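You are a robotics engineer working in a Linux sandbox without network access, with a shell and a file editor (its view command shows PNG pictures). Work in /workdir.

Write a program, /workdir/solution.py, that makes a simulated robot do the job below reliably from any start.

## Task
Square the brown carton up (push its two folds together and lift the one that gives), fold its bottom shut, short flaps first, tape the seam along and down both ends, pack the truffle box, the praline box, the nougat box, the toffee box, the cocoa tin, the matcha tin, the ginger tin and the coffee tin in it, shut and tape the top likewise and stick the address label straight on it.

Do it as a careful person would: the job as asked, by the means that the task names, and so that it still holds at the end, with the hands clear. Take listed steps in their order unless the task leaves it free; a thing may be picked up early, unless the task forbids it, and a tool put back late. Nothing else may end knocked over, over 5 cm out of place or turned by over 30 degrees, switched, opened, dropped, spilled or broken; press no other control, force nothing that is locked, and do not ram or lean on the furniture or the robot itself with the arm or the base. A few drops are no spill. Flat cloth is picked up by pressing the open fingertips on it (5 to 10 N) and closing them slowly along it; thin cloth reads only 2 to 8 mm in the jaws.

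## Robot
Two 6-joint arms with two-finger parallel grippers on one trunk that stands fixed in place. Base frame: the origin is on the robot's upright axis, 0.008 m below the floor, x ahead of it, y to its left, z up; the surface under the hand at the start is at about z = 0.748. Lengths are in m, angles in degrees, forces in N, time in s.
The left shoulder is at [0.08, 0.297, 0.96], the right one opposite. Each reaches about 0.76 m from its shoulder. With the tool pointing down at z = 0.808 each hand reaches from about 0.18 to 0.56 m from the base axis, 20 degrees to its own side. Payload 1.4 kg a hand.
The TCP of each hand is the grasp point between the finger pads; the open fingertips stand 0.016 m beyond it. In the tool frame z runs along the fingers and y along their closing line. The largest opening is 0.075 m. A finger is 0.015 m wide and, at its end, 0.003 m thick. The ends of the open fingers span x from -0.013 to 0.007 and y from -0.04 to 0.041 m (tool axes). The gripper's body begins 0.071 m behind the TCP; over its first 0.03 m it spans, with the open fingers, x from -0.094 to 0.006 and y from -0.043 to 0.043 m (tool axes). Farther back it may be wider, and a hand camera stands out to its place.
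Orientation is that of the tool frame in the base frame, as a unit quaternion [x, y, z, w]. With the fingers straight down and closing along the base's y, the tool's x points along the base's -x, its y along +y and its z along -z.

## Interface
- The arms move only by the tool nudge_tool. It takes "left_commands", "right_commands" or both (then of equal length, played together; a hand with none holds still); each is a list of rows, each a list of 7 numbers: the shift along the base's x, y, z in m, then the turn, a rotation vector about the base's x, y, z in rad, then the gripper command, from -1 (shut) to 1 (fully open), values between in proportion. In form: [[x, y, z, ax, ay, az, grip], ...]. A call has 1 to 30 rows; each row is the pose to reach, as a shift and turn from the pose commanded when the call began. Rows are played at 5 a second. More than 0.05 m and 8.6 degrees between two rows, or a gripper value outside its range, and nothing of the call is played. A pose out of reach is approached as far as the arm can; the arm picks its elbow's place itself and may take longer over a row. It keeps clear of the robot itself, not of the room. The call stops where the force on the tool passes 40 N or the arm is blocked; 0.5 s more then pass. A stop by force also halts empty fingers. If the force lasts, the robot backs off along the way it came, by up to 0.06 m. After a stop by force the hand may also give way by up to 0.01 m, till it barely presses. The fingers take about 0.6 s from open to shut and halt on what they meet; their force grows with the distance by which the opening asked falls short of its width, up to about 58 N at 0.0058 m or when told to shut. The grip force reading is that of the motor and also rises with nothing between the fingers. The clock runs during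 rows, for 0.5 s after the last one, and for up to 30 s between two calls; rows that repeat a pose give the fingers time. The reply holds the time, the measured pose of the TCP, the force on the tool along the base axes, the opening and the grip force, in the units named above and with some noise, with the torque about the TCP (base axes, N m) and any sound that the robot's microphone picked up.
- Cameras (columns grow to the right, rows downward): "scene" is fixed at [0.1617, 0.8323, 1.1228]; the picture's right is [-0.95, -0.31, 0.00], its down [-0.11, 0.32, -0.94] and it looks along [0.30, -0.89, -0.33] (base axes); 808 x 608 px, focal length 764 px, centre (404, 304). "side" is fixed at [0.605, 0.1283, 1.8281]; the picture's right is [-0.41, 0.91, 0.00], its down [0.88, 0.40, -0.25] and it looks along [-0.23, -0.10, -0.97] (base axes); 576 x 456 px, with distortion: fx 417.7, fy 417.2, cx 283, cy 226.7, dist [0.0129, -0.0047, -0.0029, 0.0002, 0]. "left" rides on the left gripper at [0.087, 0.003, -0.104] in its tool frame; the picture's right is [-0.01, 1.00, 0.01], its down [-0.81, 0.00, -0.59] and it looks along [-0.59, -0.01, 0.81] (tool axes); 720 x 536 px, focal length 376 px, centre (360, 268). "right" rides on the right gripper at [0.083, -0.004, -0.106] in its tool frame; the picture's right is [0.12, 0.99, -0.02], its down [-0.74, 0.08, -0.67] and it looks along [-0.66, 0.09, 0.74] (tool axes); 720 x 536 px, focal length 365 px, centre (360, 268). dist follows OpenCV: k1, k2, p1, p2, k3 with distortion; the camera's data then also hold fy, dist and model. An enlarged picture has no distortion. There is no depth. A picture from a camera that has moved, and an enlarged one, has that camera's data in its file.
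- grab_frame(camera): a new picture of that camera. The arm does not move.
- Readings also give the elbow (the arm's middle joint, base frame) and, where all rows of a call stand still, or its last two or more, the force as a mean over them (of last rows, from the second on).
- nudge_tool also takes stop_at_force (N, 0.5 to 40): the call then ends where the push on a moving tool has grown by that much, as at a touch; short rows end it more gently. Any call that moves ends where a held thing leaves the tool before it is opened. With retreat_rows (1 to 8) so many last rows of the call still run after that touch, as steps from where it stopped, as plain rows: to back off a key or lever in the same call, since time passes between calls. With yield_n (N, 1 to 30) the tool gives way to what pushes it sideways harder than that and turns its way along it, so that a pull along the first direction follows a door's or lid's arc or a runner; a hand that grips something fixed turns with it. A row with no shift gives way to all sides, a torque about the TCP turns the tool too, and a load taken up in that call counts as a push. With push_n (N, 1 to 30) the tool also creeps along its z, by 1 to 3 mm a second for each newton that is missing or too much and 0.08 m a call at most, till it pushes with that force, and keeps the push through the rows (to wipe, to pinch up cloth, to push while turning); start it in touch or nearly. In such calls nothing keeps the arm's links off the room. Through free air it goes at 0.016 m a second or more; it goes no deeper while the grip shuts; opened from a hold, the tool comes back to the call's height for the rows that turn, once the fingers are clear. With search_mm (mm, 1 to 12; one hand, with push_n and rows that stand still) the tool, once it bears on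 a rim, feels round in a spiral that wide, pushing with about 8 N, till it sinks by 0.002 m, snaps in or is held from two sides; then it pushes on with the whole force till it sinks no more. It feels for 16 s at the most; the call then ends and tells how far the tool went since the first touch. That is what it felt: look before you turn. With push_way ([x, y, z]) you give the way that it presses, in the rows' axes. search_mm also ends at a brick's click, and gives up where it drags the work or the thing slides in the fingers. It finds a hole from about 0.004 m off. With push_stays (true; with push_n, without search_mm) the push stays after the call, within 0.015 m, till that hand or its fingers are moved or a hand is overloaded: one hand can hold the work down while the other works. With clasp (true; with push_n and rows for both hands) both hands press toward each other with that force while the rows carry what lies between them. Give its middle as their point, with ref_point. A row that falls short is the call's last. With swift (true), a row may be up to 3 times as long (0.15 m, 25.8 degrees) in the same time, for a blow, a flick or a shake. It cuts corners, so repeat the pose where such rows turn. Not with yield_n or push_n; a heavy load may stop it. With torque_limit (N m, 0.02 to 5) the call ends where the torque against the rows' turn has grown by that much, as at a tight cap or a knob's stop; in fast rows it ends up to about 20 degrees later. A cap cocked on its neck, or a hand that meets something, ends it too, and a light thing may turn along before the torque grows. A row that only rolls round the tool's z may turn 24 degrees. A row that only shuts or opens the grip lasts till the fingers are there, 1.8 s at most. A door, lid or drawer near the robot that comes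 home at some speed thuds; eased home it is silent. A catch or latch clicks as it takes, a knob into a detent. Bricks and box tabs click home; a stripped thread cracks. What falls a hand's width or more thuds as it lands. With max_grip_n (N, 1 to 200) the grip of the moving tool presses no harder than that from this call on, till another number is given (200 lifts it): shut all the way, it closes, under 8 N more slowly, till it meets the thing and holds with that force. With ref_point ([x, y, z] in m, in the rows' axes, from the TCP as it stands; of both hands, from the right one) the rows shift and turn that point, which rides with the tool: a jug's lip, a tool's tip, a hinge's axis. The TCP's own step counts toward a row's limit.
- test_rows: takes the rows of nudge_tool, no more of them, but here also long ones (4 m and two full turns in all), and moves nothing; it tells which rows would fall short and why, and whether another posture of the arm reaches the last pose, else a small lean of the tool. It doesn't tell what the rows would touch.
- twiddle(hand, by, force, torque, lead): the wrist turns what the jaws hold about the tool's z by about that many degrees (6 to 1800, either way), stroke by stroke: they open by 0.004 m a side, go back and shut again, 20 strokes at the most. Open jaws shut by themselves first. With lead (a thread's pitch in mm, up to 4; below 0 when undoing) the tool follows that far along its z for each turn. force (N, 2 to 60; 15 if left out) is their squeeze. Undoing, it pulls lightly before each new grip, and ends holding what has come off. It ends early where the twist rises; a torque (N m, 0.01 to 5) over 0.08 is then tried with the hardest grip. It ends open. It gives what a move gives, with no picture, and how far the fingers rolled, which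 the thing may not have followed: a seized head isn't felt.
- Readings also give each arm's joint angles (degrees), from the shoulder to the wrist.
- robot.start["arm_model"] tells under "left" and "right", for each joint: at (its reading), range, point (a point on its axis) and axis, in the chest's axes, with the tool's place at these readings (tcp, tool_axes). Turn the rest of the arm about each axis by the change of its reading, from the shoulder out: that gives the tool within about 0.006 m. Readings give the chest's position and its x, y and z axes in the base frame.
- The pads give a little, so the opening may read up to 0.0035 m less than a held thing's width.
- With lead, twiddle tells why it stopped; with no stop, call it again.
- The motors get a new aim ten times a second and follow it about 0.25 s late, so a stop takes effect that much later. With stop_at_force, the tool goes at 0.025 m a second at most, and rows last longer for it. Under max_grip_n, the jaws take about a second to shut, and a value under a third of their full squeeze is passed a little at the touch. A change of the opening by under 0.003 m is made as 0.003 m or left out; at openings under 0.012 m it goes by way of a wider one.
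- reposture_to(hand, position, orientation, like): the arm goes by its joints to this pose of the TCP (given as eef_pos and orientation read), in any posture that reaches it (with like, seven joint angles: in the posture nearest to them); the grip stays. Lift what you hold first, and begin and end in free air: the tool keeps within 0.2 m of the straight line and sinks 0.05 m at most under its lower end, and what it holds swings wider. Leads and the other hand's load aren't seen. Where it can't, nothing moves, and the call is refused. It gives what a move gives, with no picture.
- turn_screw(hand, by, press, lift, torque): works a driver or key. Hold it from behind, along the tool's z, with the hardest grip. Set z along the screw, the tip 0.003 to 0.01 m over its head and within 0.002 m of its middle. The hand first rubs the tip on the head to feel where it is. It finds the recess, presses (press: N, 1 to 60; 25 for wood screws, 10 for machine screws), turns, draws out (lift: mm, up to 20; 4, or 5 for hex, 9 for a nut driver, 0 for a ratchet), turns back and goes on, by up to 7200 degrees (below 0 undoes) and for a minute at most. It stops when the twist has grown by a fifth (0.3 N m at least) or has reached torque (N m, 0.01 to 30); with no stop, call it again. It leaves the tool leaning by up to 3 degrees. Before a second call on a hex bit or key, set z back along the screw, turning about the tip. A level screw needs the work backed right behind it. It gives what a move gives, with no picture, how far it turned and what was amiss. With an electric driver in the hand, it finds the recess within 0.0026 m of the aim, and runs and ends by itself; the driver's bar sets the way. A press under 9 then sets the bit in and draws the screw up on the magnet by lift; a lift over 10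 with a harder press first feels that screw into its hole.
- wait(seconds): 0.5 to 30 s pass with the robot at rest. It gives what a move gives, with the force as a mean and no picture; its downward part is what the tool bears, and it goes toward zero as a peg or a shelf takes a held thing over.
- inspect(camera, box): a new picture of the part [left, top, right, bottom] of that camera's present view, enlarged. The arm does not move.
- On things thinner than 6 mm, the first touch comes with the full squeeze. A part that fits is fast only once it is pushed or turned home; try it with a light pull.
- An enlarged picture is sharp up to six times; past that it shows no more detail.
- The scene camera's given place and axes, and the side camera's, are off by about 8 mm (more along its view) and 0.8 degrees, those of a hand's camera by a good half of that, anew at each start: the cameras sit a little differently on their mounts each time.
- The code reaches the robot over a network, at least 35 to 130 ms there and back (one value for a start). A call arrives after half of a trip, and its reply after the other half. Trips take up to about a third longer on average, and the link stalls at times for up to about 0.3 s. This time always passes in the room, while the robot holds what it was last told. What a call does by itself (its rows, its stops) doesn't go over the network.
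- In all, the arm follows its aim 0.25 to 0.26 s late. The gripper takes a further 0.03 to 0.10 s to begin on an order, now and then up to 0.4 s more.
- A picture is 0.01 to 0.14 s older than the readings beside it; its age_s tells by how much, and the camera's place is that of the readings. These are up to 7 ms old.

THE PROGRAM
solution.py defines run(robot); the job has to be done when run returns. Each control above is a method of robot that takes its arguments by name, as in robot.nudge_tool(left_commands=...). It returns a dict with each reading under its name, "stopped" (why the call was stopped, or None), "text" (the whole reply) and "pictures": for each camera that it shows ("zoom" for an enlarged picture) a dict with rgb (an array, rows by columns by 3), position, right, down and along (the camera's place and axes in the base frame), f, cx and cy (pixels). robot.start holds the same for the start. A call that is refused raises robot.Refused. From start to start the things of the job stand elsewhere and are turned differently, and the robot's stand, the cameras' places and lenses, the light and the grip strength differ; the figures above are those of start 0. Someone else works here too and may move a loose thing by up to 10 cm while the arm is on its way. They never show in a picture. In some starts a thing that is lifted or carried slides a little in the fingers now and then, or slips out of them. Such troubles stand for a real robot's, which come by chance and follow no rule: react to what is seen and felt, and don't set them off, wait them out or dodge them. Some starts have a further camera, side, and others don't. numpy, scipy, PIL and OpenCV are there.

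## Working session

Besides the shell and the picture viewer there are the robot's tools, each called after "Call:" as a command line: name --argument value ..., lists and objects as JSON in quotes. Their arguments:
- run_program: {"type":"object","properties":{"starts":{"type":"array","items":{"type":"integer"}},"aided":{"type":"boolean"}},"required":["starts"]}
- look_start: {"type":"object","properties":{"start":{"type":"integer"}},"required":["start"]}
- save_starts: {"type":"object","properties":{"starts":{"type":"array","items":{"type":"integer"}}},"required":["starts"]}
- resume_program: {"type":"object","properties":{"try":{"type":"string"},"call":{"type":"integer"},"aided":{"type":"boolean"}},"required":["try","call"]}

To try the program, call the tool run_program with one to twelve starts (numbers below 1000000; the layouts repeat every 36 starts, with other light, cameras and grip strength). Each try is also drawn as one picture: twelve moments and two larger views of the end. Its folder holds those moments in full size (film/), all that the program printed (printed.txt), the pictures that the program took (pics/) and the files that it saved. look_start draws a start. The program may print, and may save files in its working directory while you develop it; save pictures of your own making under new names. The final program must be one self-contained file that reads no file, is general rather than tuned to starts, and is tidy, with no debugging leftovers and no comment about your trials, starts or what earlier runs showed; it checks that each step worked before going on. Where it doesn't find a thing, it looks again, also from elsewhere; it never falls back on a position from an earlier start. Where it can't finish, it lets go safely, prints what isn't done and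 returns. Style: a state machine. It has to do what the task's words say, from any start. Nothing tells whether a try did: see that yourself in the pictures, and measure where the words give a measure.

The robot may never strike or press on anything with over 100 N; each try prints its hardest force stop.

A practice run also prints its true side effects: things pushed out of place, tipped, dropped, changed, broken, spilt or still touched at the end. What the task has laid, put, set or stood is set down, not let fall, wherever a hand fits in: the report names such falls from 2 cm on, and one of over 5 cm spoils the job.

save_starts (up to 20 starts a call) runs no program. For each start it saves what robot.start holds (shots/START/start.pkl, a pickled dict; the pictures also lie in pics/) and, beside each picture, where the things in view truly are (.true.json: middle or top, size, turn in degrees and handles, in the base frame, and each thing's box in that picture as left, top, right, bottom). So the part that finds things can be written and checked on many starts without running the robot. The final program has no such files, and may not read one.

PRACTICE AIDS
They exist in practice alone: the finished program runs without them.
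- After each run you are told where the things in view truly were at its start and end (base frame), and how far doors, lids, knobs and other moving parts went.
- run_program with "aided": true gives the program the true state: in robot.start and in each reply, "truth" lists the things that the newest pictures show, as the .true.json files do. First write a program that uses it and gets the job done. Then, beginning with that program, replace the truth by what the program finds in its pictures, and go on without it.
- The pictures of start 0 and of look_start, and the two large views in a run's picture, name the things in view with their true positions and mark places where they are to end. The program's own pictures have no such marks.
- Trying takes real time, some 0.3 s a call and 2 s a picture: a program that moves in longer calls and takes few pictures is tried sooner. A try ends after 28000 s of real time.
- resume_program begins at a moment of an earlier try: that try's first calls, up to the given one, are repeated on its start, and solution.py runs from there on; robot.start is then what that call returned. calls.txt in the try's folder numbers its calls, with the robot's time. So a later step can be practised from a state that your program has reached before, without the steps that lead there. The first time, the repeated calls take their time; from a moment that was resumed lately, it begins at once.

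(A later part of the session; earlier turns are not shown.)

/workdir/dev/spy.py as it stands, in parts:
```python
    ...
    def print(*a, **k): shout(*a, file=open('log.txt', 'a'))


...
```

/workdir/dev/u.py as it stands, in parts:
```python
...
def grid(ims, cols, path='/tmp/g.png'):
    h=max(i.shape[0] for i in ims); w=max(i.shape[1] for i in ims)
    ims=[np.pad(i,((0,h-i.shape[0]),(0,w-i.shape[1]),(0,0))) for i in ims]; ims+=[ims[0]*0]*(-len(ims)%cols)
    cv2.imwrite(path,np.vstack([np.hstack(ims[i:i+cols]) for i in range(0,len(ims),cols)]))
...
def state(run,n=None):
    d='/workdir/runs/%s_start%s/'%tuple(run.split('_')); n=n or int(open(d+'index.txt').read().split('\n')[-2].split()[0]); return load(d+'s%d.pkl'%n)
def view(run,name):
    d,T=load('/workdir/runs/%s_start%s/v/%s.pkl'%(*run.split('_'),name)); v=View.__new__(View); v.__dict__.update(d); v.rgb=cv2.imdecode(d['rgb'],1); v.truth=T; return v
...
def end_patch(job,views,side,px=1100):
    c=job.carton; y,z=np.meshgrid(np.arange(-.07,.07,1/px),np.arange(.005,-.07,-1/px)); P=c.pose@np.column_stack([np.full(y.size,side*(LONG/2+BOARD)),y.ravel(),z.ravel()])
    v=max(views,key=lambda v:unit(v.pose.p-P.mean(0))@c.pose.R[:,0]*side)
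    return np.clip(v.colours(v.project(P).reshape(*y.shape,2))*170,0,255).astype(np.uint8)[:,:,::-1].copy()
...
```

```bash
cd /workdir && cat src/90_work.py; ls runs/101_start38/v | wc -l; df -h /workdir | tail -1
```

```text
# ---------------------------------------------------------------- working on the carton

FLOOR = BOARD - WALL
COLUMNS = (-.03, .027)
PLACES = [(Box, x, y, FLOOR) for x in COLUMNS for y in (.02, -.02)] + [(Tin, x, 0, FLOOR) for x in COLUMNS] + [
    (Tin, 0, y, FLOOR + Good.HEIGHT) for y in (.039, -.039)]
PROUD = .023
PACKING_RANGE, SHUTTING_RANGE = ((.42, .05), -120), (((.43, -.125), -46), ((.47, -.125), -44))


def tilts(place):
    """The tilts of the hand at which it fits between the short flaps, with a good at this place."""
    return (9, 11) if place[1] < 0 else (5, 7) if place[1] else (-8, -4)


class Worker(Mover):
    """Squares, folds, tapes, tips, packs and labels."""

    # where the work is done

    def either(self, plan, carton, least=0.):
        return finest(plan.best(arm, carton.pose, self.surroundings(), None, least) for arm in self.arms)

    def holding(self, carton, grip=gun_grip(True)):
        """The left hand's steps while the gun goes along: it holds the flaps shut, then the carton steady."""
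        steps = []
        for plan, part, wider in ((shutting_plan(), TAPING[:4], 0), (dab_plan(*STEADY), TAPING[3:], .025)):
            hand = np.vstack([hand_balls(Arm.FULL) + (0, 0, 0, wider), self.gun.balls(grip.inv())])
            gun = Step(1, self.right, [rolling(grip, *k).within(carton.pose) for k in part], hand)
            steps.append(plan.best(self.left, carton.pose, self.fixed(), gun.swept))
        return steps

    def fit_for_taping(self, carton, least=0.):
        merit = self.room_for(carton)
        if merit > least:
            merit = min(merit, taping_plan().best(self.right, carton.pose, self.fixed(), None, least).merit)
        return min(merit, *(step.merit for step in self.holding(carton))) if merit > least else merit

    def fit_for_shutting(self, carton, least=0.):
        """How well the hands can fold and tape a carton that stands like this."""
        merit = self.fit_for_taping(carton, least)
        for plan in [*map(edge_plan, ENDS + SIDES), *map(squeeze_plan, ENDS)]:
            if merit > least:
                merit = min(merit, self.either(plan, carton, least).merit)
        return merit

    def packing(self, carton, place, tilt, least=0.):
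        return packing_plan(tilt, *place[1:], place[0] is Box).best(self.left, carton.pose, self.surroundings(), None, least)

    def fit_for_packing(self, carton, least=0.):
        merit = self.room_for(carton)
        for place in PLACES:
            if merit > least:
                merit = min(merit, finest(self.packing(carton, place, tilt, least / 2.5) for tilt in tilts(place)).merit * 2.5)
        return merit

    def work_place(self, carton, packing):
        """The best place for the carton to be shut in, or packed in. It is best amid the range that the arms allow."""
        fitness, (middle, usual), (far, turn) = (self.fit_for_packing, PACKING_RANGE, (2, 600)) if packing else (
            self.fit_for_shutting, SHUTTING_RANGE[carton.closed], (.25, 40))
        others, choices = np.vstack([self.gun.balls(self.gun.pose)[::4, :3]] + [good.pose.p for good in self.goods if not good.packed]), []
        for foot, change in product(self.grid((.28, .58), (-.22, .3), .015), np.linspace(-1, 1, 9) * (40 if packing else 12)):
            crowd = (Block(flat(foot, usual + change), (LONG / 2, SHORT / 2, 1)).distance(others) < .05).sum()
            choices.append((1 - .05 * crowd - norm(foot[:2] - middle) / far - abs(change) / turn, (foot, usual + change)))
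        place = pick_best(choices, lambda place, least: fitness(carton.placed(*place), least), .6)
        check(place, 'there is no place to work on the carton')
        return carton.placed(*place)

    # squaring

    def squaring(self, blocks):
        """Both hands' steps, and the carton as it will lie after them."""
        carton = self.carton
        fold = carton.pose @ (vec(-LONG / 2, 0, -WALL / 2) - heading(carton.corner) * SHORT / 2)
        base, start = flat((*fold[:2], self.table.z), carton.pose.yaw), round(carton.corner) if carton.corner > 6 else 2
        options = [[squaring_plan(arm.side, off, start).best(arm, base, self.table.blocks(.011) + blocks[1:]) for arm in self.arms]
                   for off in (0, -.02, .02, -.035, .035)]
        return (max(options, key=lambda steps: round(min(step.merit for step in steps) * 4 + .4)),
                carton.changed(None, 75).placed(base @ (X * .18), base.yaw, True))

    def course(self):
        """The room that it takes to square the flat carton, stand it up and work on it."""
        steps, carton = self.squaring(self.fixed())
        check(min(step.merit for step in steps) > 0, 'the hands do not reach the folds')
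        parts = [*steps, carton]
        while carton.lying:
            carton, steps, stages = self.next_rest(carton, self.places[0])
            parts += steps + stages
            check(len(parts) < 25, 'there is no way to stand the carton up')
        for a, b in zip([carton] + self.places, self.places):
            parts += [between(a.facing(b.pose.yaw), b, share) for share in (.25, .5, .75, 1)]
        return np.vstack([zone_of(*parts, wider=.012), [(*self.feeder.pose @ (-X * far), .03) for far in (.05, .09, .13)]])

    def open_up(self, harder):
        """Push the two folds together, lift the right one, and bend the walls over so that they stay up."""
        carton, (left, right) = self.carton, self.arms
        steps, opened = self.squaring(self.fixed())
        check(min(step.merit for step in steps) > 0, 'the hands do not reach the folds')
        self.make_room(zone_of(*steps))
        self.approach(*steps, opening=0)
        self.confirm_carton()
        ways = {step.arm: step.aims for step in steps}
        if carton.corner < 6:
            self.go({arm: (way[1] + Z * (self.table.z - (way[1].pose @ way[1].at)[2] - .004)).exerting(-Z * 4)
                     for arm, way in ways.items()}, speed=.03, hold=2)
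            ways = {arm: [aim + Z * ((arm.pose @ arm.aim.at)[2] - self.table.z) for aim in way] for arm, way in ways.items()}
        self.go({arm: way[1] for arm, way in ways.items()}, speed=.03, hold=1)
        self.settle(left, right, tolerance=.001)
        along = carton.pose.R[:, 0]
        self.go({arm: way[2].exerting() + along * arm.side * .006 for arm, way in ways.items()}, speed=.03, hold=1)
        for first, last, share in ((2, 3, .35), (2, 4, harder), (4, 7, 1)):
            self.go({arm: [aim.exerting(aim.force * share) for aim in way[first:last]] for arm, way in ways.items()}, speed=.035, hold=1)
            if abs((left.lag() - right.lag()) @ along) > .025:
                self.go({arm: [aim.exerting() for aim in way[last - 1::-1]] for arm, way in ways.items()}, speed=.05)
                raise Trouble('the folds did not give')
        self.go({arm: way[7:] for arm, way in ways.items()}, speed=.045, hold=15)
        self.go({right: ways[right][:-len(BENDING) - 1:-1]}, speed=.04)
        self.back_off({right: along * .1}, .04)
        self.carton, self.likely = opened, [carton, opened.changed(None, 35).placed(opened.foot, carton.pose.yaw, True)]
        self.back_off({left: -left.aim.pose.R[:, 2] * .03, right: Z * .05})

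    def shearing(self, target, sides, shift, turn, least=0.):
        """Both hands' steps that shear the tube past square by two flaps and bring it back to a target, and its stages."""
        carton, steps = self.carton, []
        over, last = (139, 94) if carton.corner < 90 else (75, 87)
        start, end = (np.r_[k.foot, k.pose.yaw, corner] for k, corner in ((carton, carton.corner), (target, last)))
        middle = np.r_[end[:3] + shift, end[3] + turn, over]
        stages = [carton.changed(None, k[4]).placed(k[:3], k[3]) for k in (start, *np.linspace(start, middle, 5), *np.linspace(middle, end, 4)[1:])]
        merit, model = min(map(self.room_for, stages[3:])) * 2, Carton(corner=round(carton.corner))
        for arm, side in zip(self.arms, sides):
            if merit <= least:
                return [Step()], stages
            frames = [stage.hinge(side)[0] @ model.hinge(side)[0].inv() for stage in stages]
            other = Step(1, self.left, steps[0].aims[:2], steps[0].hand).swept if steps else None
            steps.append(pinch_plan(side, model.corner, (0,) * 8).best(arm, frames, self.surroundings(), other, least))
            merit = min(merit, steps[-1].merit)
        steps[0].merit = min(merit, ease(gap_between(*(step.balls for step in steps)).min())) if merit > 0 else merit
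        return steps, stages

    def true_up(self, target):
        """Bend the standing tube's creases till it stays square, and set it at a target. Tells whether the hands could."""
        choices = [(1 - math.hypot(x, y) * 2 - abs(turn + 30) / 300, (sides, vec(x, y, 0), turn)) for sides, x, y, turn in product(
            (('back', 'right'), ('back', 'front'), ('left', 'right'), ('left', 'front')), (-.04, 0, .04), (-.04, 0, .04), (0, -15, -30, -45))]
        choice = pick_best(choices, lambda choice, least: self.shearing(target, *choice, least)[0][0].merit, .7)
        if not choice:
            return False
        steps, stages = self.shearing(target, *choice)
        self.make_room(zone_of(*steps, *stages))
        self.pinch(*steps)
        self.carton, self.likely = stages[-1], [self.carton]
        self.go({step.arm: step.aims[2:6] for step in steps}, speed=.07, spin=25, hold=5)
        self.go({step.arm: step.aims[6:] for step in steps}, speed=.06, spin=20, hold=2)
        self.unpinch(*self.arms)
        return True

    # folding

    def keep_down(self, end, side):
        """One hand keeps a short flap down. Returns the other hand's step that bends a long flap over it."""
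        carton, arm, blocks = self.carton, getattr(self, end), self.surroundings()
        plans = {arm: keeping_plan(end, side), self.other(arm): edge_plan(side, round(carton.folds[side]))}

        def beginning_with(first):
            step, second = plans[first].best(first, carton.pose, blocks), self.other(first)
            swept = Step(1, first, step.aims[:7], hand_balls(Arm.FULL)).swept if step.aims else None
            return {first: step, second: plans[second].best(second, carton.pose, blocks, swept)}

        steps = max(map(beginning_with, self.arms), key=lambda steps: min(step.merit for step in steps.values()))
        check(min(step.merit for step in steps.values()) > 0, f'the hands cannot keep the {end} flap down')
        self.approach(steps[arm], opening=0)
        self.go({arm: steps[arm].aims[1]}, speed=.04, hold=1)
        check(norm(arm.lag()) < .018, f'the hand does not get down to the {end} flap')
        self.settle(arm, tolerance=.003, tries=2)
        arm.busy = True
        return steps[self.other(arm)]

    def bend(self, side, proud=None):
        """Press a flap down by its free edge, over a short one that may stand proud."""
        carton = self.carton
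        step = self.keep_down(proud, side) if proud else self.either(edge_plan(side, round(carton.folds[side])), carton)
        check(step.merit > 0, f'the hands cannot get at the {side} flap')
        arm, other, outward = step.arm, self.other(step.arm), carton.hinge(side)[0].R[:, 0]
        self.approach(step, opening=0)
        thought, seen = (state.flap(side, state.folds[side]) @ (Z * FLAP) for state in (carton, self.confirm_carton(arm)))
        above, first, *way = (aim + outward * np.clip((seen - thought) @ outward, -.008, .008) for aim in step.aims)
        self.go({arm: [above, first.exerting(-Z * 2)]}, speed=.03, hold=1)
        check(arm.lag()[2] < .012, f'the fingertips miss the {side} flap')
        self.carton, self.likely = carton.changed(**{side: 65 if side in ENDS else 45}), [carton]
        for i, aim in enumerate(way):
            lag = arm.lag()
            if not (-.018 if i < len(way) - 3 else -.03) < lag[2] < .026:
                self.carton, self.likely = carton.changed(**{side: 33}), [carton, self.carton]
                break
            if other.busy and i == len(way) - 4:
                self.stand_back(other)
            lag[2] *= i > 2
            arm.urge(.8 * lag)
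            self.go({arm: aim}, speed=.05, hold=1)
        arm.relax()
        other.busy = False
        self.go({arm: [arm.aim.exerting(), arm.aim.exerting() + Z * (above.pose.p[2] - arm.aim.pose.p[2])]}, speed=.045)

    def stand_back(self, arm):
        """Take one hand away while the other stays at its work."""
        other = self.other(arm)
        self.back_off({arm: Z * .025})
        arm.busy, other.busy = False, True
        self.move(arm, raised(arm, arm.side * 35))
        other.busy = False

    def crease(self, side, opening):
        """Squeeze a short flap against its wall, so that it stays down. Returns how far the jaws closed."""
        step = self.either(squeeze_plan(side), self.carton)
        check(step.merit > 0, f'the hands cannot get at the {side} flap')
        arm, aims = step.arm, step.aims
        self.approach(step, opening=Arm.FULL)
        self.confirm_carton()
        self.go({arm: aims[1:3]}, speed=.05, hold=1)
        check(norm(arm.lag()) < .02, f'the jaws do not get over the {side} wall')
        for width in (.05, .03, opening, opening):
            self.go({arm: aims[3].exerting(opening=width)}, hold=3, max_grip_n=200)
        reached = arm.width
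        self.go({arm: [aim.exerting(opening=Arm.FULL) for aim in aims[2::-1]]}, speed=.035)
        self.carton = self.carton.changed(**{side: 93 if reached < PROUD else 78})
        return reached

    # taping

    def press_roller(self, x, z, pitch, force):
        """Roll the gun to a point of the seam, pressing. The left hand pushes back against it."""
        left, right = self.arms
        aim = rolling(right.grip, x, z, pitch, force).within(self.carton.pose)
        backing, inward = left.aim.exerting(Z * left.aim.force[2] - aim.force * (.5, .5, 0)), unit(aim.force)
        right.urge(inward * (right.shift @ inward) * -.6)
        for _ in range(3):
            stopped, lag = self.go({right: aim, left: backing}, speed=.04, hold=1), right.lag()
            astray = lag - inward * (lag @ inward)
            check(not stopped and abs(lag @ inward) < .025 and norm(astray) < .035, 'the roller left its course')
            right.urge(astray * .5)
            if norm(astray) < .012:
                return
        raise Trouble('the roller is stuck')

    def float_roller(self, pitch, *points):
        """Lead the roller through points close to the carton."""
        arm = self.right
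        aims = [rolling(arm.grip, x, z, pitch).within(self.carton.pose) for x, z in points]
        self.go({arm: aims, self.left: self.left.aim.exerting(Z * self.left.aim.force[2])}, speed=.04, hold=1)
        for _ in range(4):
            if norm(arm.lag()) < .003:
                return
            arm.urge(arm.lag())
            self.play({arm: [arm.aim] * 2})
        check(norm(arm.lag()) < .008, 'the roller does not get round the edge')

    def shut_flaps(self, step):
        """The left hand comes down astride the gap between the long flaps and holds them shut."""
        carton, arm = self.carton, self.left
        gap = carton.pose.R[:, 1] * FLAP / 2 * (sin(carton.folds['front']) - sin(carton.folds['back']))
        aims = [aim + gap * share for aim, share in zip(step.aims, (1, 1, .5, 0, 0, 0))]
        self.approach(Step(1, arm, aims, step.hand), opening=Arm.FULL)
        self.confirm_carton()
        self.go({arm: aims[1:]}, speed=.04, hold=2)
        check(arm.lag()[2] > -.012, 'the long flaps do not shut')
        self.carton, self.likely = carton.changed(**SHUT), [carton]
        shut = self.confirm_carton(within=.02)
        check(min(shut.folds[side] for side in SIDES) > 75, 'a long flap is not held down')
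        self.carton = shut.changed(**SHUT)

    def roll_tape(self, within):
        """With the gun in the right hand: hold the long flaps shut and tape up one end, along the seam and down the other."""
        carton, (left, right), wide, high = self.carton, self.arms, AT_WALL + .005, ON_TOP + .004
        hold, steady = self.holding(carton, right.grip)
        check(min(hold.merit, steady.merit) > 0, 'the left hand cannot hold the flaps down')
        self.move(right, rolling(right.grip, *TAPING[0]).within(carton.pose).pose)
        check(right.width > Gun.WIDTHS[0], 'the tape gun slipped from the jaws')
        check(norm(self.see_roller() - self.roller) < within, 'the tape gun slid in the jaws')
        right.busy, self.heard = True, []
        self.shut_flaps(hold)
        self.float_roller(10, (wide, -TAB))
        for z in (-TAB, -.042, -.025, -.008):
            self.press_roller(AT_WALL, z, 10, -X * 5.5)
        check('rip' in self.heard, 'the tape does not run')
        self.float_roller(6, (wide, -.008), (wide, .01), (.122, high), (.104, high))
        for point in ((.104, ON_TOP, 6), TAPING[3]):
            self.press_roller(*point, -Z * 6)
        self.back_off({left: Z * .03})
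        self.dab(steady.aims[0].within(self.carton.pose @ carton.pose.inv()), 18)
        for point in (*TAPING[4:6], (-.08, ON_TOP, -42), TAPING[6]):
            self.press_roller(*point, -Z * 6)
        self.float_roller(-55, (-.1, high), (-.122, high), (-wide, .012))
        self.float_roller(-55, (-wide, -.01))
        for z in (-.01, -.026, -.042, -TAB):
            self.press_roller(-AT_WALL, z, -55, X * 6)
        self.cut_tape()
        self.back_off({left: Z * .03})
        self.move(left, raised(left, 45))
        self.back_off({right: Z * .08})
        right.busy = False

    def cut_tape(self):
        """Tip the gun onto its blade till the tape has parted, and draw it away."""
        (left, right), self.heard = self.arms, []
        for pitch, force in ((-47, 5), (-41, 6), (-40, 8), (-39, 10), (-38, 11)):
            if 'snap' not in self.heard:
                self.press_roller(-AT_WALL, -TAB, pitch, X * force)
        right.relax()
        self.go({right: rolling(right.grip, -AT_WALL - .03, -TAB, -40).within(self.carton.pose),
                 left: left.aim.exerting(Z * left.aim.force[2])}, speed=.04, hold=1)

    def bare_spots(self):
        """At how many places of its course the tape is seen to be missing. The right hand looks round the far end for that."""
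        carton, arm, end = self.carton, self.right, self.carton.hinge('right')[0]
        self.aim_camera(arm, end.p, lambda q: .06 * norm(q - arm.q) - unit(end.inv() @ arm.chain.pose(q) @ self.mounts[arm].p)[0])
        views, bare = [view for view in self.views if view.arm] + [self.look(arm)], 0
        for point, normal, least in [(vec(x, 0, BOARD), Z, .17) for x in np.linspace(-.09, .09, 5)] + [
                (vec(side * (LONG / 2 + BOARD), 0, z), X * side, least) for side, least in ((1, .09), (-1, .2)) for z in (-.018, -.036)]:
            points, contrasts = carton.pose @ (point + np.outer((-.048, -.043, -.038, -.01, 0, .01, .038, .043, .048), Y)), []
            for view in views:
                pixels = view.project(points)
                if unit(view.pose.p - points[4]) @ carton.pose.R @ normal > .35 and view.shows(points, pixels).all():
                    before, middle, behind = np.log(view.colours(pixels).reshape(3, 3, 3).mean(1) + .035)
                    contrasts.append(min(norm(middle - card) for card in (before, behind, (before + behind) / 2)))
            bare += max(contrasts, default=1) < least
        return bare

    def dab(self, aim, force):
        """The left fingertips come down on a point and press."""
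        self.travel({self.left: aim.pose + Z * .015}, self.blocks(), 0, .012)
        self.settle(self.left)
        self.go({self.left: [aim.exerting(-Z * 2), aim.exerting(-Z * force)]}, speed=.04, hold=2)

    # turning the carton over

    def tipping(self, start, goal, least=0.):
        """Both hands' steps to lift the carton by two points off its middle and lay it on its side."""
        first, last = start.pose @ PIVOT, goal.pose @ vec(0, -PIVOT[1], -WALL - PIVOT[2])
        tall, ahead = math.hypot(SHORT / 2 + BOARD - PIVOT[1], WALL + FLAP + PIVOT[2]), -goal.pose.R[:, 2]
        foot = vec(*last[:2], self.table.z) - ahead * tall * .45
        points = [first, vec(*first[:2], self.table.z + tall + .004), foot + Z * (tall + .01)]
        points += [foot + tall * (Z * cos(a) + ahead * sin(a)) - Z * .004 for a in (5, 15, 27)] + [last - Z * .003]
        frames = [flat(point, (goal if i > 1 else start).pose.yaw) for i, point in enumerate(points)]
        return [pivot_plan(arm.side).best(arm, frames, self.surroundings(), None, least) for arm in self.arms]

    def tip_over(self, target):
        """Lay the carton, which stands on its open flaps, on its side with those toward the robot, or first slide it round for that."""
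        start, model = self.carton, Carton(closed=True)

        def merit(choice, least):
            goal = model.placed(*choice, True)
            value = self.room_for(goal)
            if value > least:
                value = min(value, *(step.merit for step in self.tipping(start, goal, least)))
            if value > least:
                value = min(value, self.fit_for_standing(goal, target, least))
            return value

        choices = [(1 - norm(foot - start.foot) * 2 - abs(turn) / 250, (foot + heading(start.pose.yaw + turn + 90) * .04, start.pose.yaw + turn))
                   for foot in self.grid((.3, .6), (-.2, .2), .03) for turn in range(-75, 16, 15)]
        choice = pick_best(choices, merit, .65)
        if start.pose.yaw > -60 and (not choice or merit(choice, 0) < .4):
            return self.slide(self.sliding_goal(start, lambda goal, _: (start.pose.yaw - goal.pose.yaw) / 50))
        check(choice, 'there is no room to turn the carton over')
        goal = model.placed(*choice, True)
        steps = self.tipping(start, goal)
        self.make_room(zone_of(goal, start.placed((start.foot + goal.foot) / 2, (start.pose.yaw + choice[1]) / 2)))
        inward = {step.arm: [step.arm.side * (goal if i > 1 else start).pose.R[:, 0] for i in range(7)] for step in steps}
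        self.approach(*(Step(1, step.arm, [step.aims[0] + inward[step.arm][0] * -.02]) for step in steps), opening=0)
        self.confirm_carton()
        self.go({step.arm: [step.aims[0], step.aims[0].exerting(inward[step.arm][0] * 8)] for step in steps}, speed=.04, hold=2)
        self.carton, self.likely = goal, [start]
        self.go({step.arm: [aim.exerting(way * 8 + Z * .45) for aim, way in zip(step.aims, inward[step.arm])] for step in steps},
                speed=.05, spin=15, hold=2)
        self.go({step.arm: [step.aims[-1], step.aims[-1] + inward[step.arm][-1] * -.025] for step in steps}, speed=.04)

    # packing

    def enter(self, place, tilt, opening=None):
        """Bring the left hand over a place in the carton. Returns its aims, for the long walls as they are seen from there."""
        step = self.packing(self.carton, place, tilt)
        check(step.merit > 0, 'the hand does not get into the carton')
        self.approach(step, opening=opening)
        across, shift = self.carton.pose.R[:, 1], self.confirm_carton(self.left).pose.p - self.carton.pose.p
        return [aim + across * (shift @ across) for aim in step.aims]

    def thread(self, aims):
        """Lead the left hand through aims one by one, making up for what it strays sideways."""
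        for aim in aims:
            self.go({self.left: aim}, speed=.07, hold=1)
            self.left.urge(self.left.lag() * (.6, .6, 0))

    def stow(self, good, place, tilt):
        """Put a good in its place in the carton."""
        arm = self.left
        self.take_good(good, self.picking(good, tilt, OFF_MIDDLE))
        self.lift(arm)
        aims = self.enter(place, tilt)
        check(arm.width > good.WIDTHS[0], f'the {good.name} slipped from the jaws')
        self.thread(aims[:5])
        if arm.lag()[2] < -.01:
            self.blocked[place] += 1
            if self.blocked[place] < 3:
                self.thread(aims[3::-1])
                raise Trouble(f'something lies where the {good.name} is to go')
        else:
            self.go({arm: aims[5] + Z * (.004 + arm.lag()[2])}, speed=.04, hold=2)
        self.release(arm, arm.width + .009)
        good.packed = True
        self.thread(aims[6:7])
        self.shove(aims)

    def shove(self, aims):
        """Push a box that the hand is over against the long wall, and leave the carton."""
        if aims[7:]:
            above, beside, pushed = aims[7:]
            self.jaws(self.left, 0)
            self.thread([above, beside])
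            self.go({self.left: pushed}, speed=.04, hold=1)
            self.left.relax()
            self.go({self.left: pushed.toward(beside, .5)}, speed=.06)
        self.thread(aims[3::-1])

    # labelling

    def labelling(self, carton, least=0.):
        """A merit; the steps that take the label, lay it on a long flap and hold it there; its place on the carton and in the jaws."""
        blocks, best, (left, right) = self.surroundings(), (least,), self.arms
        for skew, turn in product(range(-60, 31, 10), (1, -1)):
            grip = label_grip(skew * turn, turn)
            if right.held and angle(grip.R, right.grip.R) > 1:
                continue
            take = label_plan(skew * turn, turn, False).best(right, self.feeder.pose + Z * Feeder.HEIGHT, blocks + carton.blocks())
            worth = min(take.merit * 1.4, 1) * (1.6 - abs(skew) / 200)
            for place in (flat((0, y, BOARD), yaw) for y, yaw in product((-.04, .04), (180, 0)) if worth > 0):
                lay = label_plan(skew * turn, turn, True).best(right, carton.pose @ place, blocks + carton.blocks(SIDES), None, best[0] / worth)
                if lay.merit > 0:
                    hold = dab_plan(tuple((place @ (X * .035))[:2].round(3))).best(left, carton.pose, blocks, lay.swept)
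                    if worth * min(lay.merit, hold.merit) > best[0]:
                        best = worth * min(lay.merit, hold.merit), take, lay, hold, place, grip
        return best

    def take_label(self, step):
        arm = self.right
        self.aim_camera(arm, self.feeder.pose.p + Z * Feeder.HEIGHT, lambda q: norm(q - arm.solve(step.aims[0].pose)[0]))
        slip = self.confirm(self.feeder, arm)
        near, there, bent, *off = (aim.within(slip) for aim in step.aims)
        self.approach(Step(1, arm, [near, there], step.hand), opening=.036)
        self.go({arm: there}, speed=.04, hold=1)
        check(norm(arm.lag()) < .008, 'the jaws do not get onto the label')
        self.settle(arm, tries=2)
        self.play({arm: [there.toward(bent, share).exerting(opening=opening) for share, opening in (
            (0, .028), (0, .02), (0, .016), (.2, .016), (.4, .012), (.6, .012), (.75, .008), (.9, .004), *[(1, 0)] * 4)]}, max_grip_n=200)
        self.go({arm: off}, speed=.04, hold=1)

    def stick_label(self, take, lay, hold, place, grip):
        """Take the label from its feeder, lay it on the carton and press it down."""
        left, right = self.arms
        if not right.held:
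            self.take_label(take)
            right.held, right.grip = Label('label'), grip
        self.move(right, lay.aims[0].pose + Z * .02)
        self.go({right: lay.aims[0]}, speed=.04, hold=1)
        self.settle(right)
        self.go({right: lay.aims[1:-3]}, speed=.03, hold=1)
        right.held, right.busy = None, True
        self.dab(hold.aims[0], 6)
        self.jaws(right, .012, hold=3)
        self.go({right: lay.aims[-3:]}, speed=.03)
        self.stand_back(right)
        for along in (.018, 0, -.018, -.038):
            self.back_off({left: Z * .025})
            press = dab_plan(tuple((place @ (X * along))[:2].round(3))).best(left, self.carton.pose, self.surroundings())
            check(press.merit > 0, 'the hand cannot press the label down')
            self.dab(press.aims[0], 6)
        self.back_off({left: Z * .025})
277
/dev/vda        252G   13G   69G  16% /
```

```bash
cd /workdir && cat dev/tr.sh; dev/tr.sh 101_start38 255 336 | cut -c1-190; grep -n "^def " dev/u.py
```

```text
#!/bin/sh
# tr.sh run from to   (repeats of the carton's truth and of the caller are left out)
awk -v a=$2 -v b=$3 '{n=substr($1,2)+0} n>=a && n<=b' /workdir/runs/$1/trace.txt | python3 -c "
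import sys,re
last=who=None
for l in sys.stdin:
    head,_,rest=l.rstrip().partition(' | '); t,_,x=rest.partition(' !! '); n,_,w,h=head.split(' ',3)
    h=re.sub(r'-0([,)])',r'0\1',h).replace('(',' ').replace(')','')
    print(n,'' if w==who else w.split('.')[-1],h,'' if t==last else '|'+t,re.sub(r'[\[\]\x27]|heard: |,? ?stops so far: .','',x)[:40]); last,who=t,w
"
#259 travel r 258,-608,71 e 0,0,1 F 1,4,3 w44 |T(461,-130,131) y-41 t90 c88 f92/91/44/47? 
#261 grasp r 254,-608,13 e 0,0,2 F 0,-1,1 w44  
#262 settle r 254,-608,9 e -1,1,-1 F 0,0,0 w44  
#263 jaws r 254,-608,9 e -1,0,-1 F 0,0,1 w22  
#265 back_off r 251,-610,62 e 1,1,-3 F 2,-5,-6 w22  
#267 travel r 644,-265,308 e 0,-2,4 F -5,0,-5 w22  
#269 travel l 406,-81,266 e 0,3,1 F -3,4,-3 w75  
#270 settle l 408,-85,266 e 2,-1,1 F -1,2,-1 w75  
#271  l 408,-85,265 e 1,-1,1 F 2,-2,0 w75  
#274 shut_flaps l 398,-78,183 e -3,0,-2 F 0,0,15 w49 |T(461,-130,131) y-41 t90 c88 f92/91/90/90? 
#277 float_roller r 563,-221,122 e 1,-1,-1 F 3,-2,-5 w22 l 398,-78,183 e -3,0,-2 F 0,0,16 w49  
#278 press_roller r 552,-212,124 e -6,4,1 F 12,-7,-3 w22 l 398,-78,183 e -3,-1,-2 F -4,5,13 w49  
#279  r 552,-213,136 e -7,3,-3 F 5,-4,-4 w22 l 398,-78,183 e -3,-1,-2 F -4,2,13 w49   rip
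#280  r 551,-213,155 e -7,3,-1 F 1,-3,-6 w22 l 398,-78,183 e -3,-1,-2 F -3,3,14 w49   rip
#281  r 552,-212,174 e -6,4,1 F -1,-3,-6 w22 l 398,-78,183 e -3,-1,-2 F -4,3,14 w49   rip
#282 float_roller r 541,-200,199 e 2,-1,-1 F 4,-2,-1 w22 l 397,-78,183 e -4,0,-2 F 0,1,14 w49  
#283 press_roller r 545,-202,195 e 6,-3,-1 F 2,-1,2 w22 l 398,-78,183 e -3,0,-2 F 0,0,15 w49   rip
#284  r 517,-176,196 e 11,-6,0 F 6,-2,5 w22 l 398,-78,183 e -3,0,-2 F -1,1,14 w49   rip
#285  r 510,-171,196 e 4,-2,0 F 3,-1,2 w22 l 397,-78,183 e -4,0,-2 F 1,1,16 w49  
#286 back_off l 401,-78,213 e 0,-1,-2 F -2,1,-2 w50  
#287 travel l 479,-60,204 e 0,2,-1 F -2,1,0 w0  
#288 settle l 481,-63,207 e 2,0,2 F -1,0,0 w0  
#289  l 479,-63,205 e 0,0,-1 F -3,1,-2 w0  
#290 dab l 468,-55,179 e -3,3,-5 F 0,0,18 w0  
#291 press_roller r 455,-124,195 e -6,5,-1 F 4,0,3 w22 l 468,-55,179 e -3,3,-5 F 0,1,18 w0   rip, rip
#292  r 419,-95,195 e -6,1,-1 F 2,1,3 w22 l 468,-55,179 e -3,3,-5 F 0,0,18 w0   rip
#293  r 397,-76,194 e -4,0,-2 F 0,0,1 w22 l 468,-55,179 e -3,3,-5 F 0,-1,18 w0   rip
#294  r 386,-62,193 e -1,1,-3 F 1,0,0 w22 l 468,-55,179 e -3,3,-5 F 0,-1,17 w0   rip
#295 float_roller r 363,-37,193 e 2,3,0 F 0,-2,-4 w22 l 468,-55,179 e -3,3,-5 F 1,0,18 w0  
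#296  r 362,-36,194 e 1,3,1 F 2,2,-6 w22  
#297  r 360,-39,193 e -1,0,0 F 0,1,-3 w22  
#298  r 360,-41,174 e -1,-1,3 F 0,0,-4 w22 l 468,-55,179 e -3,3,-5 F 0,0,18 w0  
#299  r 361,-39,172 e 0,0,1 F 0,0,-2 w22  
#300 press_roller r 365,-45,172 e 0,-2,1 F -4,5,-7 w22 l 468,-55,179 e -4,3,-6 F -2,0,16 w0   rip
#301  r 366,-43,158 e 1,-1,3 F -4,3,-4 w22 l 468,-55,179 e -4,3,-6 F 0,-1,17 w0  
#302  r 365,-43,141 e 1,-1,2 F -4,3,-3 w22 l 468,-55,179 e -4,3,-6 F 0,-1,17 w0  
#303  r 365,-43,122 e 1,0,-1 F -5,4,-2 w22 l 468,-55,179 e -4,3,-6 F 0,-2,16 w0  
#304 press_roller r 366,-42,120 e 1,1,-3 F -4,3,-4 w22 l 468,-55,179 e -4,3,-6 F 2,0,19 w0  
#305  r 367,-42,122 e 2,1,-1 F -5,6,-6 w22 l 467,-55,179 e -4,3,-6 F 3,-2,18 w0   snap
#306 cut_tape r 343,-23,123 e 1,-1,0 F -2,-5,-5 w22 l 468,-56,179 e -4,2,-6 F -1,1,17 w0  
#307 back_off l 471,-59,212 e 0,-1,-2 F -3,1,0 w0  
#308 travel l 259,497,254 e 5,2,0 F 1,0,0 w0  
#309 back_off r 343,-22,201 e 1,1,-2 F 0,0,-6 w22  
#311 travel r 253,-612,58 e -2,-3,2 F 1,-3,-4 w22 |T(460,-130,131) y-41 t90 c88 f92/91/90/90? 
#312 settle r 255,-608,55 e 0,0,-1 F 0,0,-3 w22  
#313 lower r 255,-607,18 e 0,1,1 F -1,2,-2 w22  
#314 settle r 256,-606,18 e 1,2,0 F 0,3,-3 w22  
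#315 lower r 259,-606,11 e 4,2,0 F 0,0,0 w22  
#316 release r 254,-605,6 e -1,4,-5 F 0,0,-1 w45  
#317 back_off r 255,-604,76 e 0,4,-5 F 1,-2,-2 w45  
#319 travel l 402,62,277 e 1,3,0 F 0,1,0 w75 r 393,-228,269 e 0,1,-2 F 0,0,0 w75  
#323 travel r 525,-252,238 e -2,3,1 F 6,-1,1 w75 |T(460,-130,131) y-41 t90 c88 f92/91/90/90 
#326 travel r 261,-606,71 e 2,0,1 F 1,-4,-1 w45  
#327 settle r 258,-606,71 e -1,0,1 F 0,-1,1 w45  
#329 grasp r 258,-607,11 e -2,-1,0 F 0,-1,1 w45 |T(460,-130,131) y-41 t90 c88 f92/91/90/90? 
#330 jaws r 258,-607,11 e -2,-1,0 F 0,2,1 w22  
#332 back_off r 253,-605,61 e -1,3,-3 F 0,0,-5 w22  
#334 travel r 643,-267,308 e 0,-2,4 F -10,3,-8 w22  
#336 draw_back l 404,64,275 e 2,2,-2 F 1,-1,0 w75 r 644,-268,308 e 1,-1,0 F 2,-1,-3 w22  
7:def start_of(n): return pickle.load(open(f'/workdir/shots/{n}/start.pkl','rb'))
8:def arms_of(n):
10:def survey_views(n, arms, names=None, run='059'):
17:def truth_of(n): return pickle.load(open(f'/workdir/runs/059_start{n}/truth.pkl','rb'))
18:def grid(ims, cols, path='/tmp/g.png'):
22:def drawn(found, w=400, crop=False):
31:def show(fits, cols=3, w=500, crop=False):
33:def calibrated(n):
41:def state(run,n=None):
43:def view(run,name):
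45:def why(arm,pose,blocks,opening=.045,hand=None):
49:def unfolded(v,c,px=2000):
57:def truths(run):
62:def inside(run, calls, n0=None):
74:def labels(run, a, b):
81:def stows(run):
93:def fits_of(run):
100:def cfit(views,guess,z):
104:def jumps(run):
118:def bends(run,side):
132:def packed(run,n):
135:def placings(run):
146:def tape_checks(pat):
152:def end_patch(job,views,side,px=1100):
156:def true_c(job,truth,guess):
158:def sightings(pat):
165:def refit(run,n,pose,folds,F={}):
173:def cropped(v,c,w=400):
176:def bend_calls(pat):
184:def shoves(pat):
```

```bash
cd /workdir; sed -n 18,21p dev/u.py; sed -n 41,56p dev/u.py; sed -n 146,156p dev/u.py;  sed -n 173,176p dev/u.py; ls runs/101_start38/v | tr '\n' ' ' | grep -o "\b\(3[1-5][0-9]\|41[0-9]\|9[34][0-9]\)[a-z].pkl" | tr '\n' ' '
```

```text
def grid(ims, cols, path='/tmp/g.png'):
    h=max(i.shape[0] for i in ims); w=max(i.shape[1] for i in ims)
    ims=[np.pad(i,((0,h-i.shape[0]),(0,w-i.shape[1]),(0,0))) for i in ims]; ims+=[ims[0]*0]*(-len(ims)%cols)
    cv2.imwrite(path,np.vstack([np.hstack(ims[i:i+cols]) for i in range(0,len(ims),cols)]))
def state(run,n=None):
    d='/workdir/runs/%s_start%s/'%tuple(run.split('_')); n=n or int(open(d+'index.txt').read().split('\n')[-2].split()[0]); return load(d+'s%d.pkl'%n)
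def view(run,name):
    d,T=load('/workdir/runs/%s_start%s/v/%s.pkl'%(*run.split('_'),name)); v=View.__new__(View); v.__dict__.update(d); v.rgb=cv2.imdecode(d['rgb'],1); v.truth=T; return v
def why(arm,pose,blocks,opening=.045,hand=None):
    q,m=arm.solve(pose); S=Space(arm.chain,hand_balls(opening) if hand is None else hand,blocks); c,r=arm.chain.balls(q,S.hand); r=r+S.slack
    g=sorted(((b.distance(c[0,3:])-r[3:]).min(),i,int((b.distance(c[0,3:])-r[3:]).argmin())+3-len(arm.chain.link)) for i,b in enumerate(S.blocks))[:2]
    return 'm%.0f q%s '%(m,np.degrees(q).round().astype(int))+' '.join('gap%.0f blk%s ball%d'%(a*1e3,mm(S.blocks[i].pose.p),k) for a,i,k in g)
def unfolded(v,c,px=2000):
    """picture of left wall, top and right wall laid flat"""
    s,y=np.meshgrid(np.arange(-.225,.225,1/px),np.arange(.085,-.085,-1/px)); h=LONG/2+BOARD
    P=c.pose@np.column_stack([np.clip(s,-h,h).ravel(),y.ravel(),(BOARD-np.maximum(np.abs(s)-h,0)).ravel()])
    uv=v.project(P)[0] if isinstance(v.project(P),tuple) else v.project(P)
    im=cv2.remap(v.rgb[:,:,::-1],uv[:,:2].reshape(*s.shape,2).astype(np.float32),None,cv2.INTER_LINEAR)
    for k in (-h-.05,-h,h,h+.05): cv2.line(im,(int((k+.225)*px),0),(int((k+.225)*px),25),(255,255,0),1); cv2.line(im,(int((k+.225)*px),im.shape[0]),(int((k+.225)*px),im.shape[0]-25),(255,255,0),1)
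    return im
def tape_checks(pat):
    import re
    for f in sorted(glob.glob('/workdir/runs/%s/log.txt'%pat)):
        run=f.split('/')[-2].replace('_start','_')
        for m in re.finditer(r'#(\d+) bare (\d+)',open(f).read()):
            n=int(m[1]); job=state(run,n); yield run,n,int(m[2]),job,[v for v in job.views if v.arm]+[view(run,'%dr'%n)]
def end_patch(job,views,side,px=1100):
    c=job.carton; y,z=np.meshgrid(np.arange(-.07,.07,1/px),np.arange(.005,-.07,-1/px)); P=c.pose@np.column_stack([np.full(y.size,side*(LONG/2+BOARD)),y.ravel(),z.ravel()])
    v=max(views,key=lambda v:unit(v.pose.p-P.mean(0))@c.pose.R[:,0]*side)
    return np.clip(v.colours(v.project(P).reshape(*y.shape,2))*170,0,255).astype(np.uint8)[:,:,::-1].copy()
def true_c(job,truth,guess):
def cropped(v,c,w=400):
    p=v.project(c.changed(right=0).points()); m=(p.max(0)+p.min(0))/2; r=max(p.max(0)-p.min(0))*.52
    return cv2.resize(cv2.getRectSubPix(np.ascontiguousarray(v.rgb[:,:,::-1]),(int(2*r),int(2*r)),tuple(map(float,m))),(w,w),interpolation=cv2.INTER_CUBIC)
def bend_calls(pat):
320l.pkl 321r.pkl 322s.pkl 324r.pkl 328r.pkl 331r.pkl 335r.pkl 340l.pkl 341s.pkl 352l.pkl 353r.pkl 354s.pkl 356r.pkl 414l.pkl 415r.pkl 416s.pkl 418r.pkl 932l.pkl 933s.pkl 944l.pkl 945r.pkl 946s.pkl 948r.pkl 
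```

```bash
cd /workdir && dev/q <<'E'
from u import *
ims=[]
for n,sn in ((324,None),(418,None),(948,None),(1019,None)):
    try: job=state('101_38',n)
    except Exception as e: print(n,e); continue
    v=view('101_38','%dr'%n)
    ims.append(cv2.resize(v.rgb[:,:,::-1],(480,357)))
    vs=[x for x in job.views if x.arm]+[v]
    ims.append(cv2.resize(np.vstack([end_patch(job,vs,1),end_patch(job,vs,-1)]),(330,357)))
grid(ims,4)
E
```

```text
324 [Errno 2] No such file or directory: '/workdir/runs/101_start38/s324.pkl'
948 [Errno 2] No such file or directory: '/workdir/runs/101_start38/s948.pkl'
1019 [Errno 2] No such file or directory: '/workdir/runs/101_start38/s1019.pkl'
```

View /tmp/g.png

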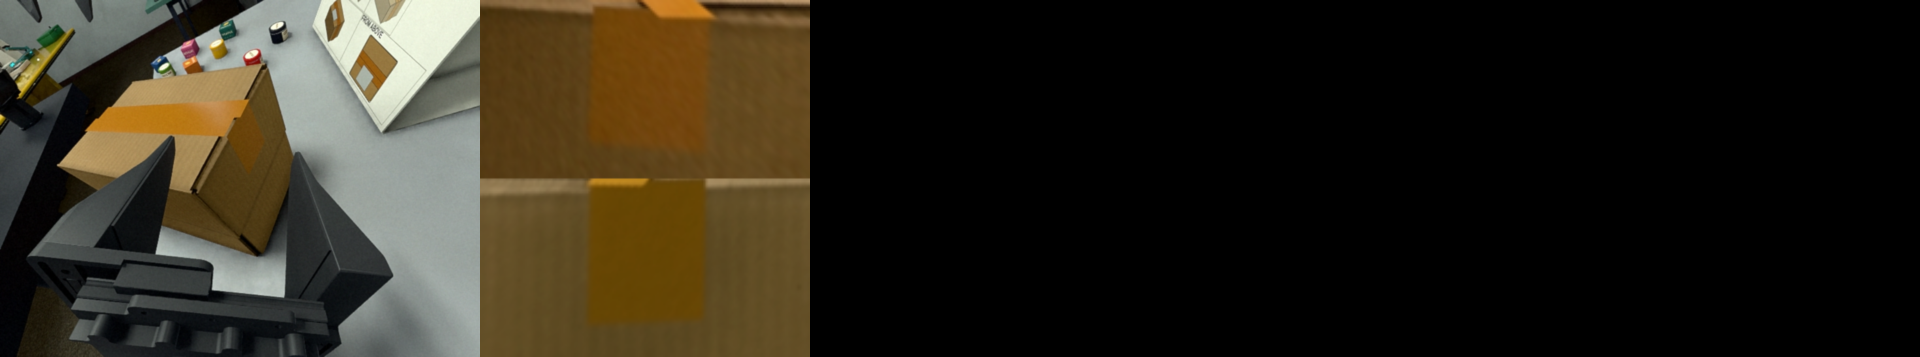

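```bash
cd /workdir && ls runs/101_start38/s*.pkl | wc -l; wc -l runs/101_start38/index.txt; dev/q <<'E'
from u import *
ims=[cv2.resize(view('101_38',n).rgb[:,:,::-1],(540,402)) for n in ('324r','320l','948r','944l')]
grid(ims,2)
E
```

```text
28
65 runs/101_start38/index.txt
```

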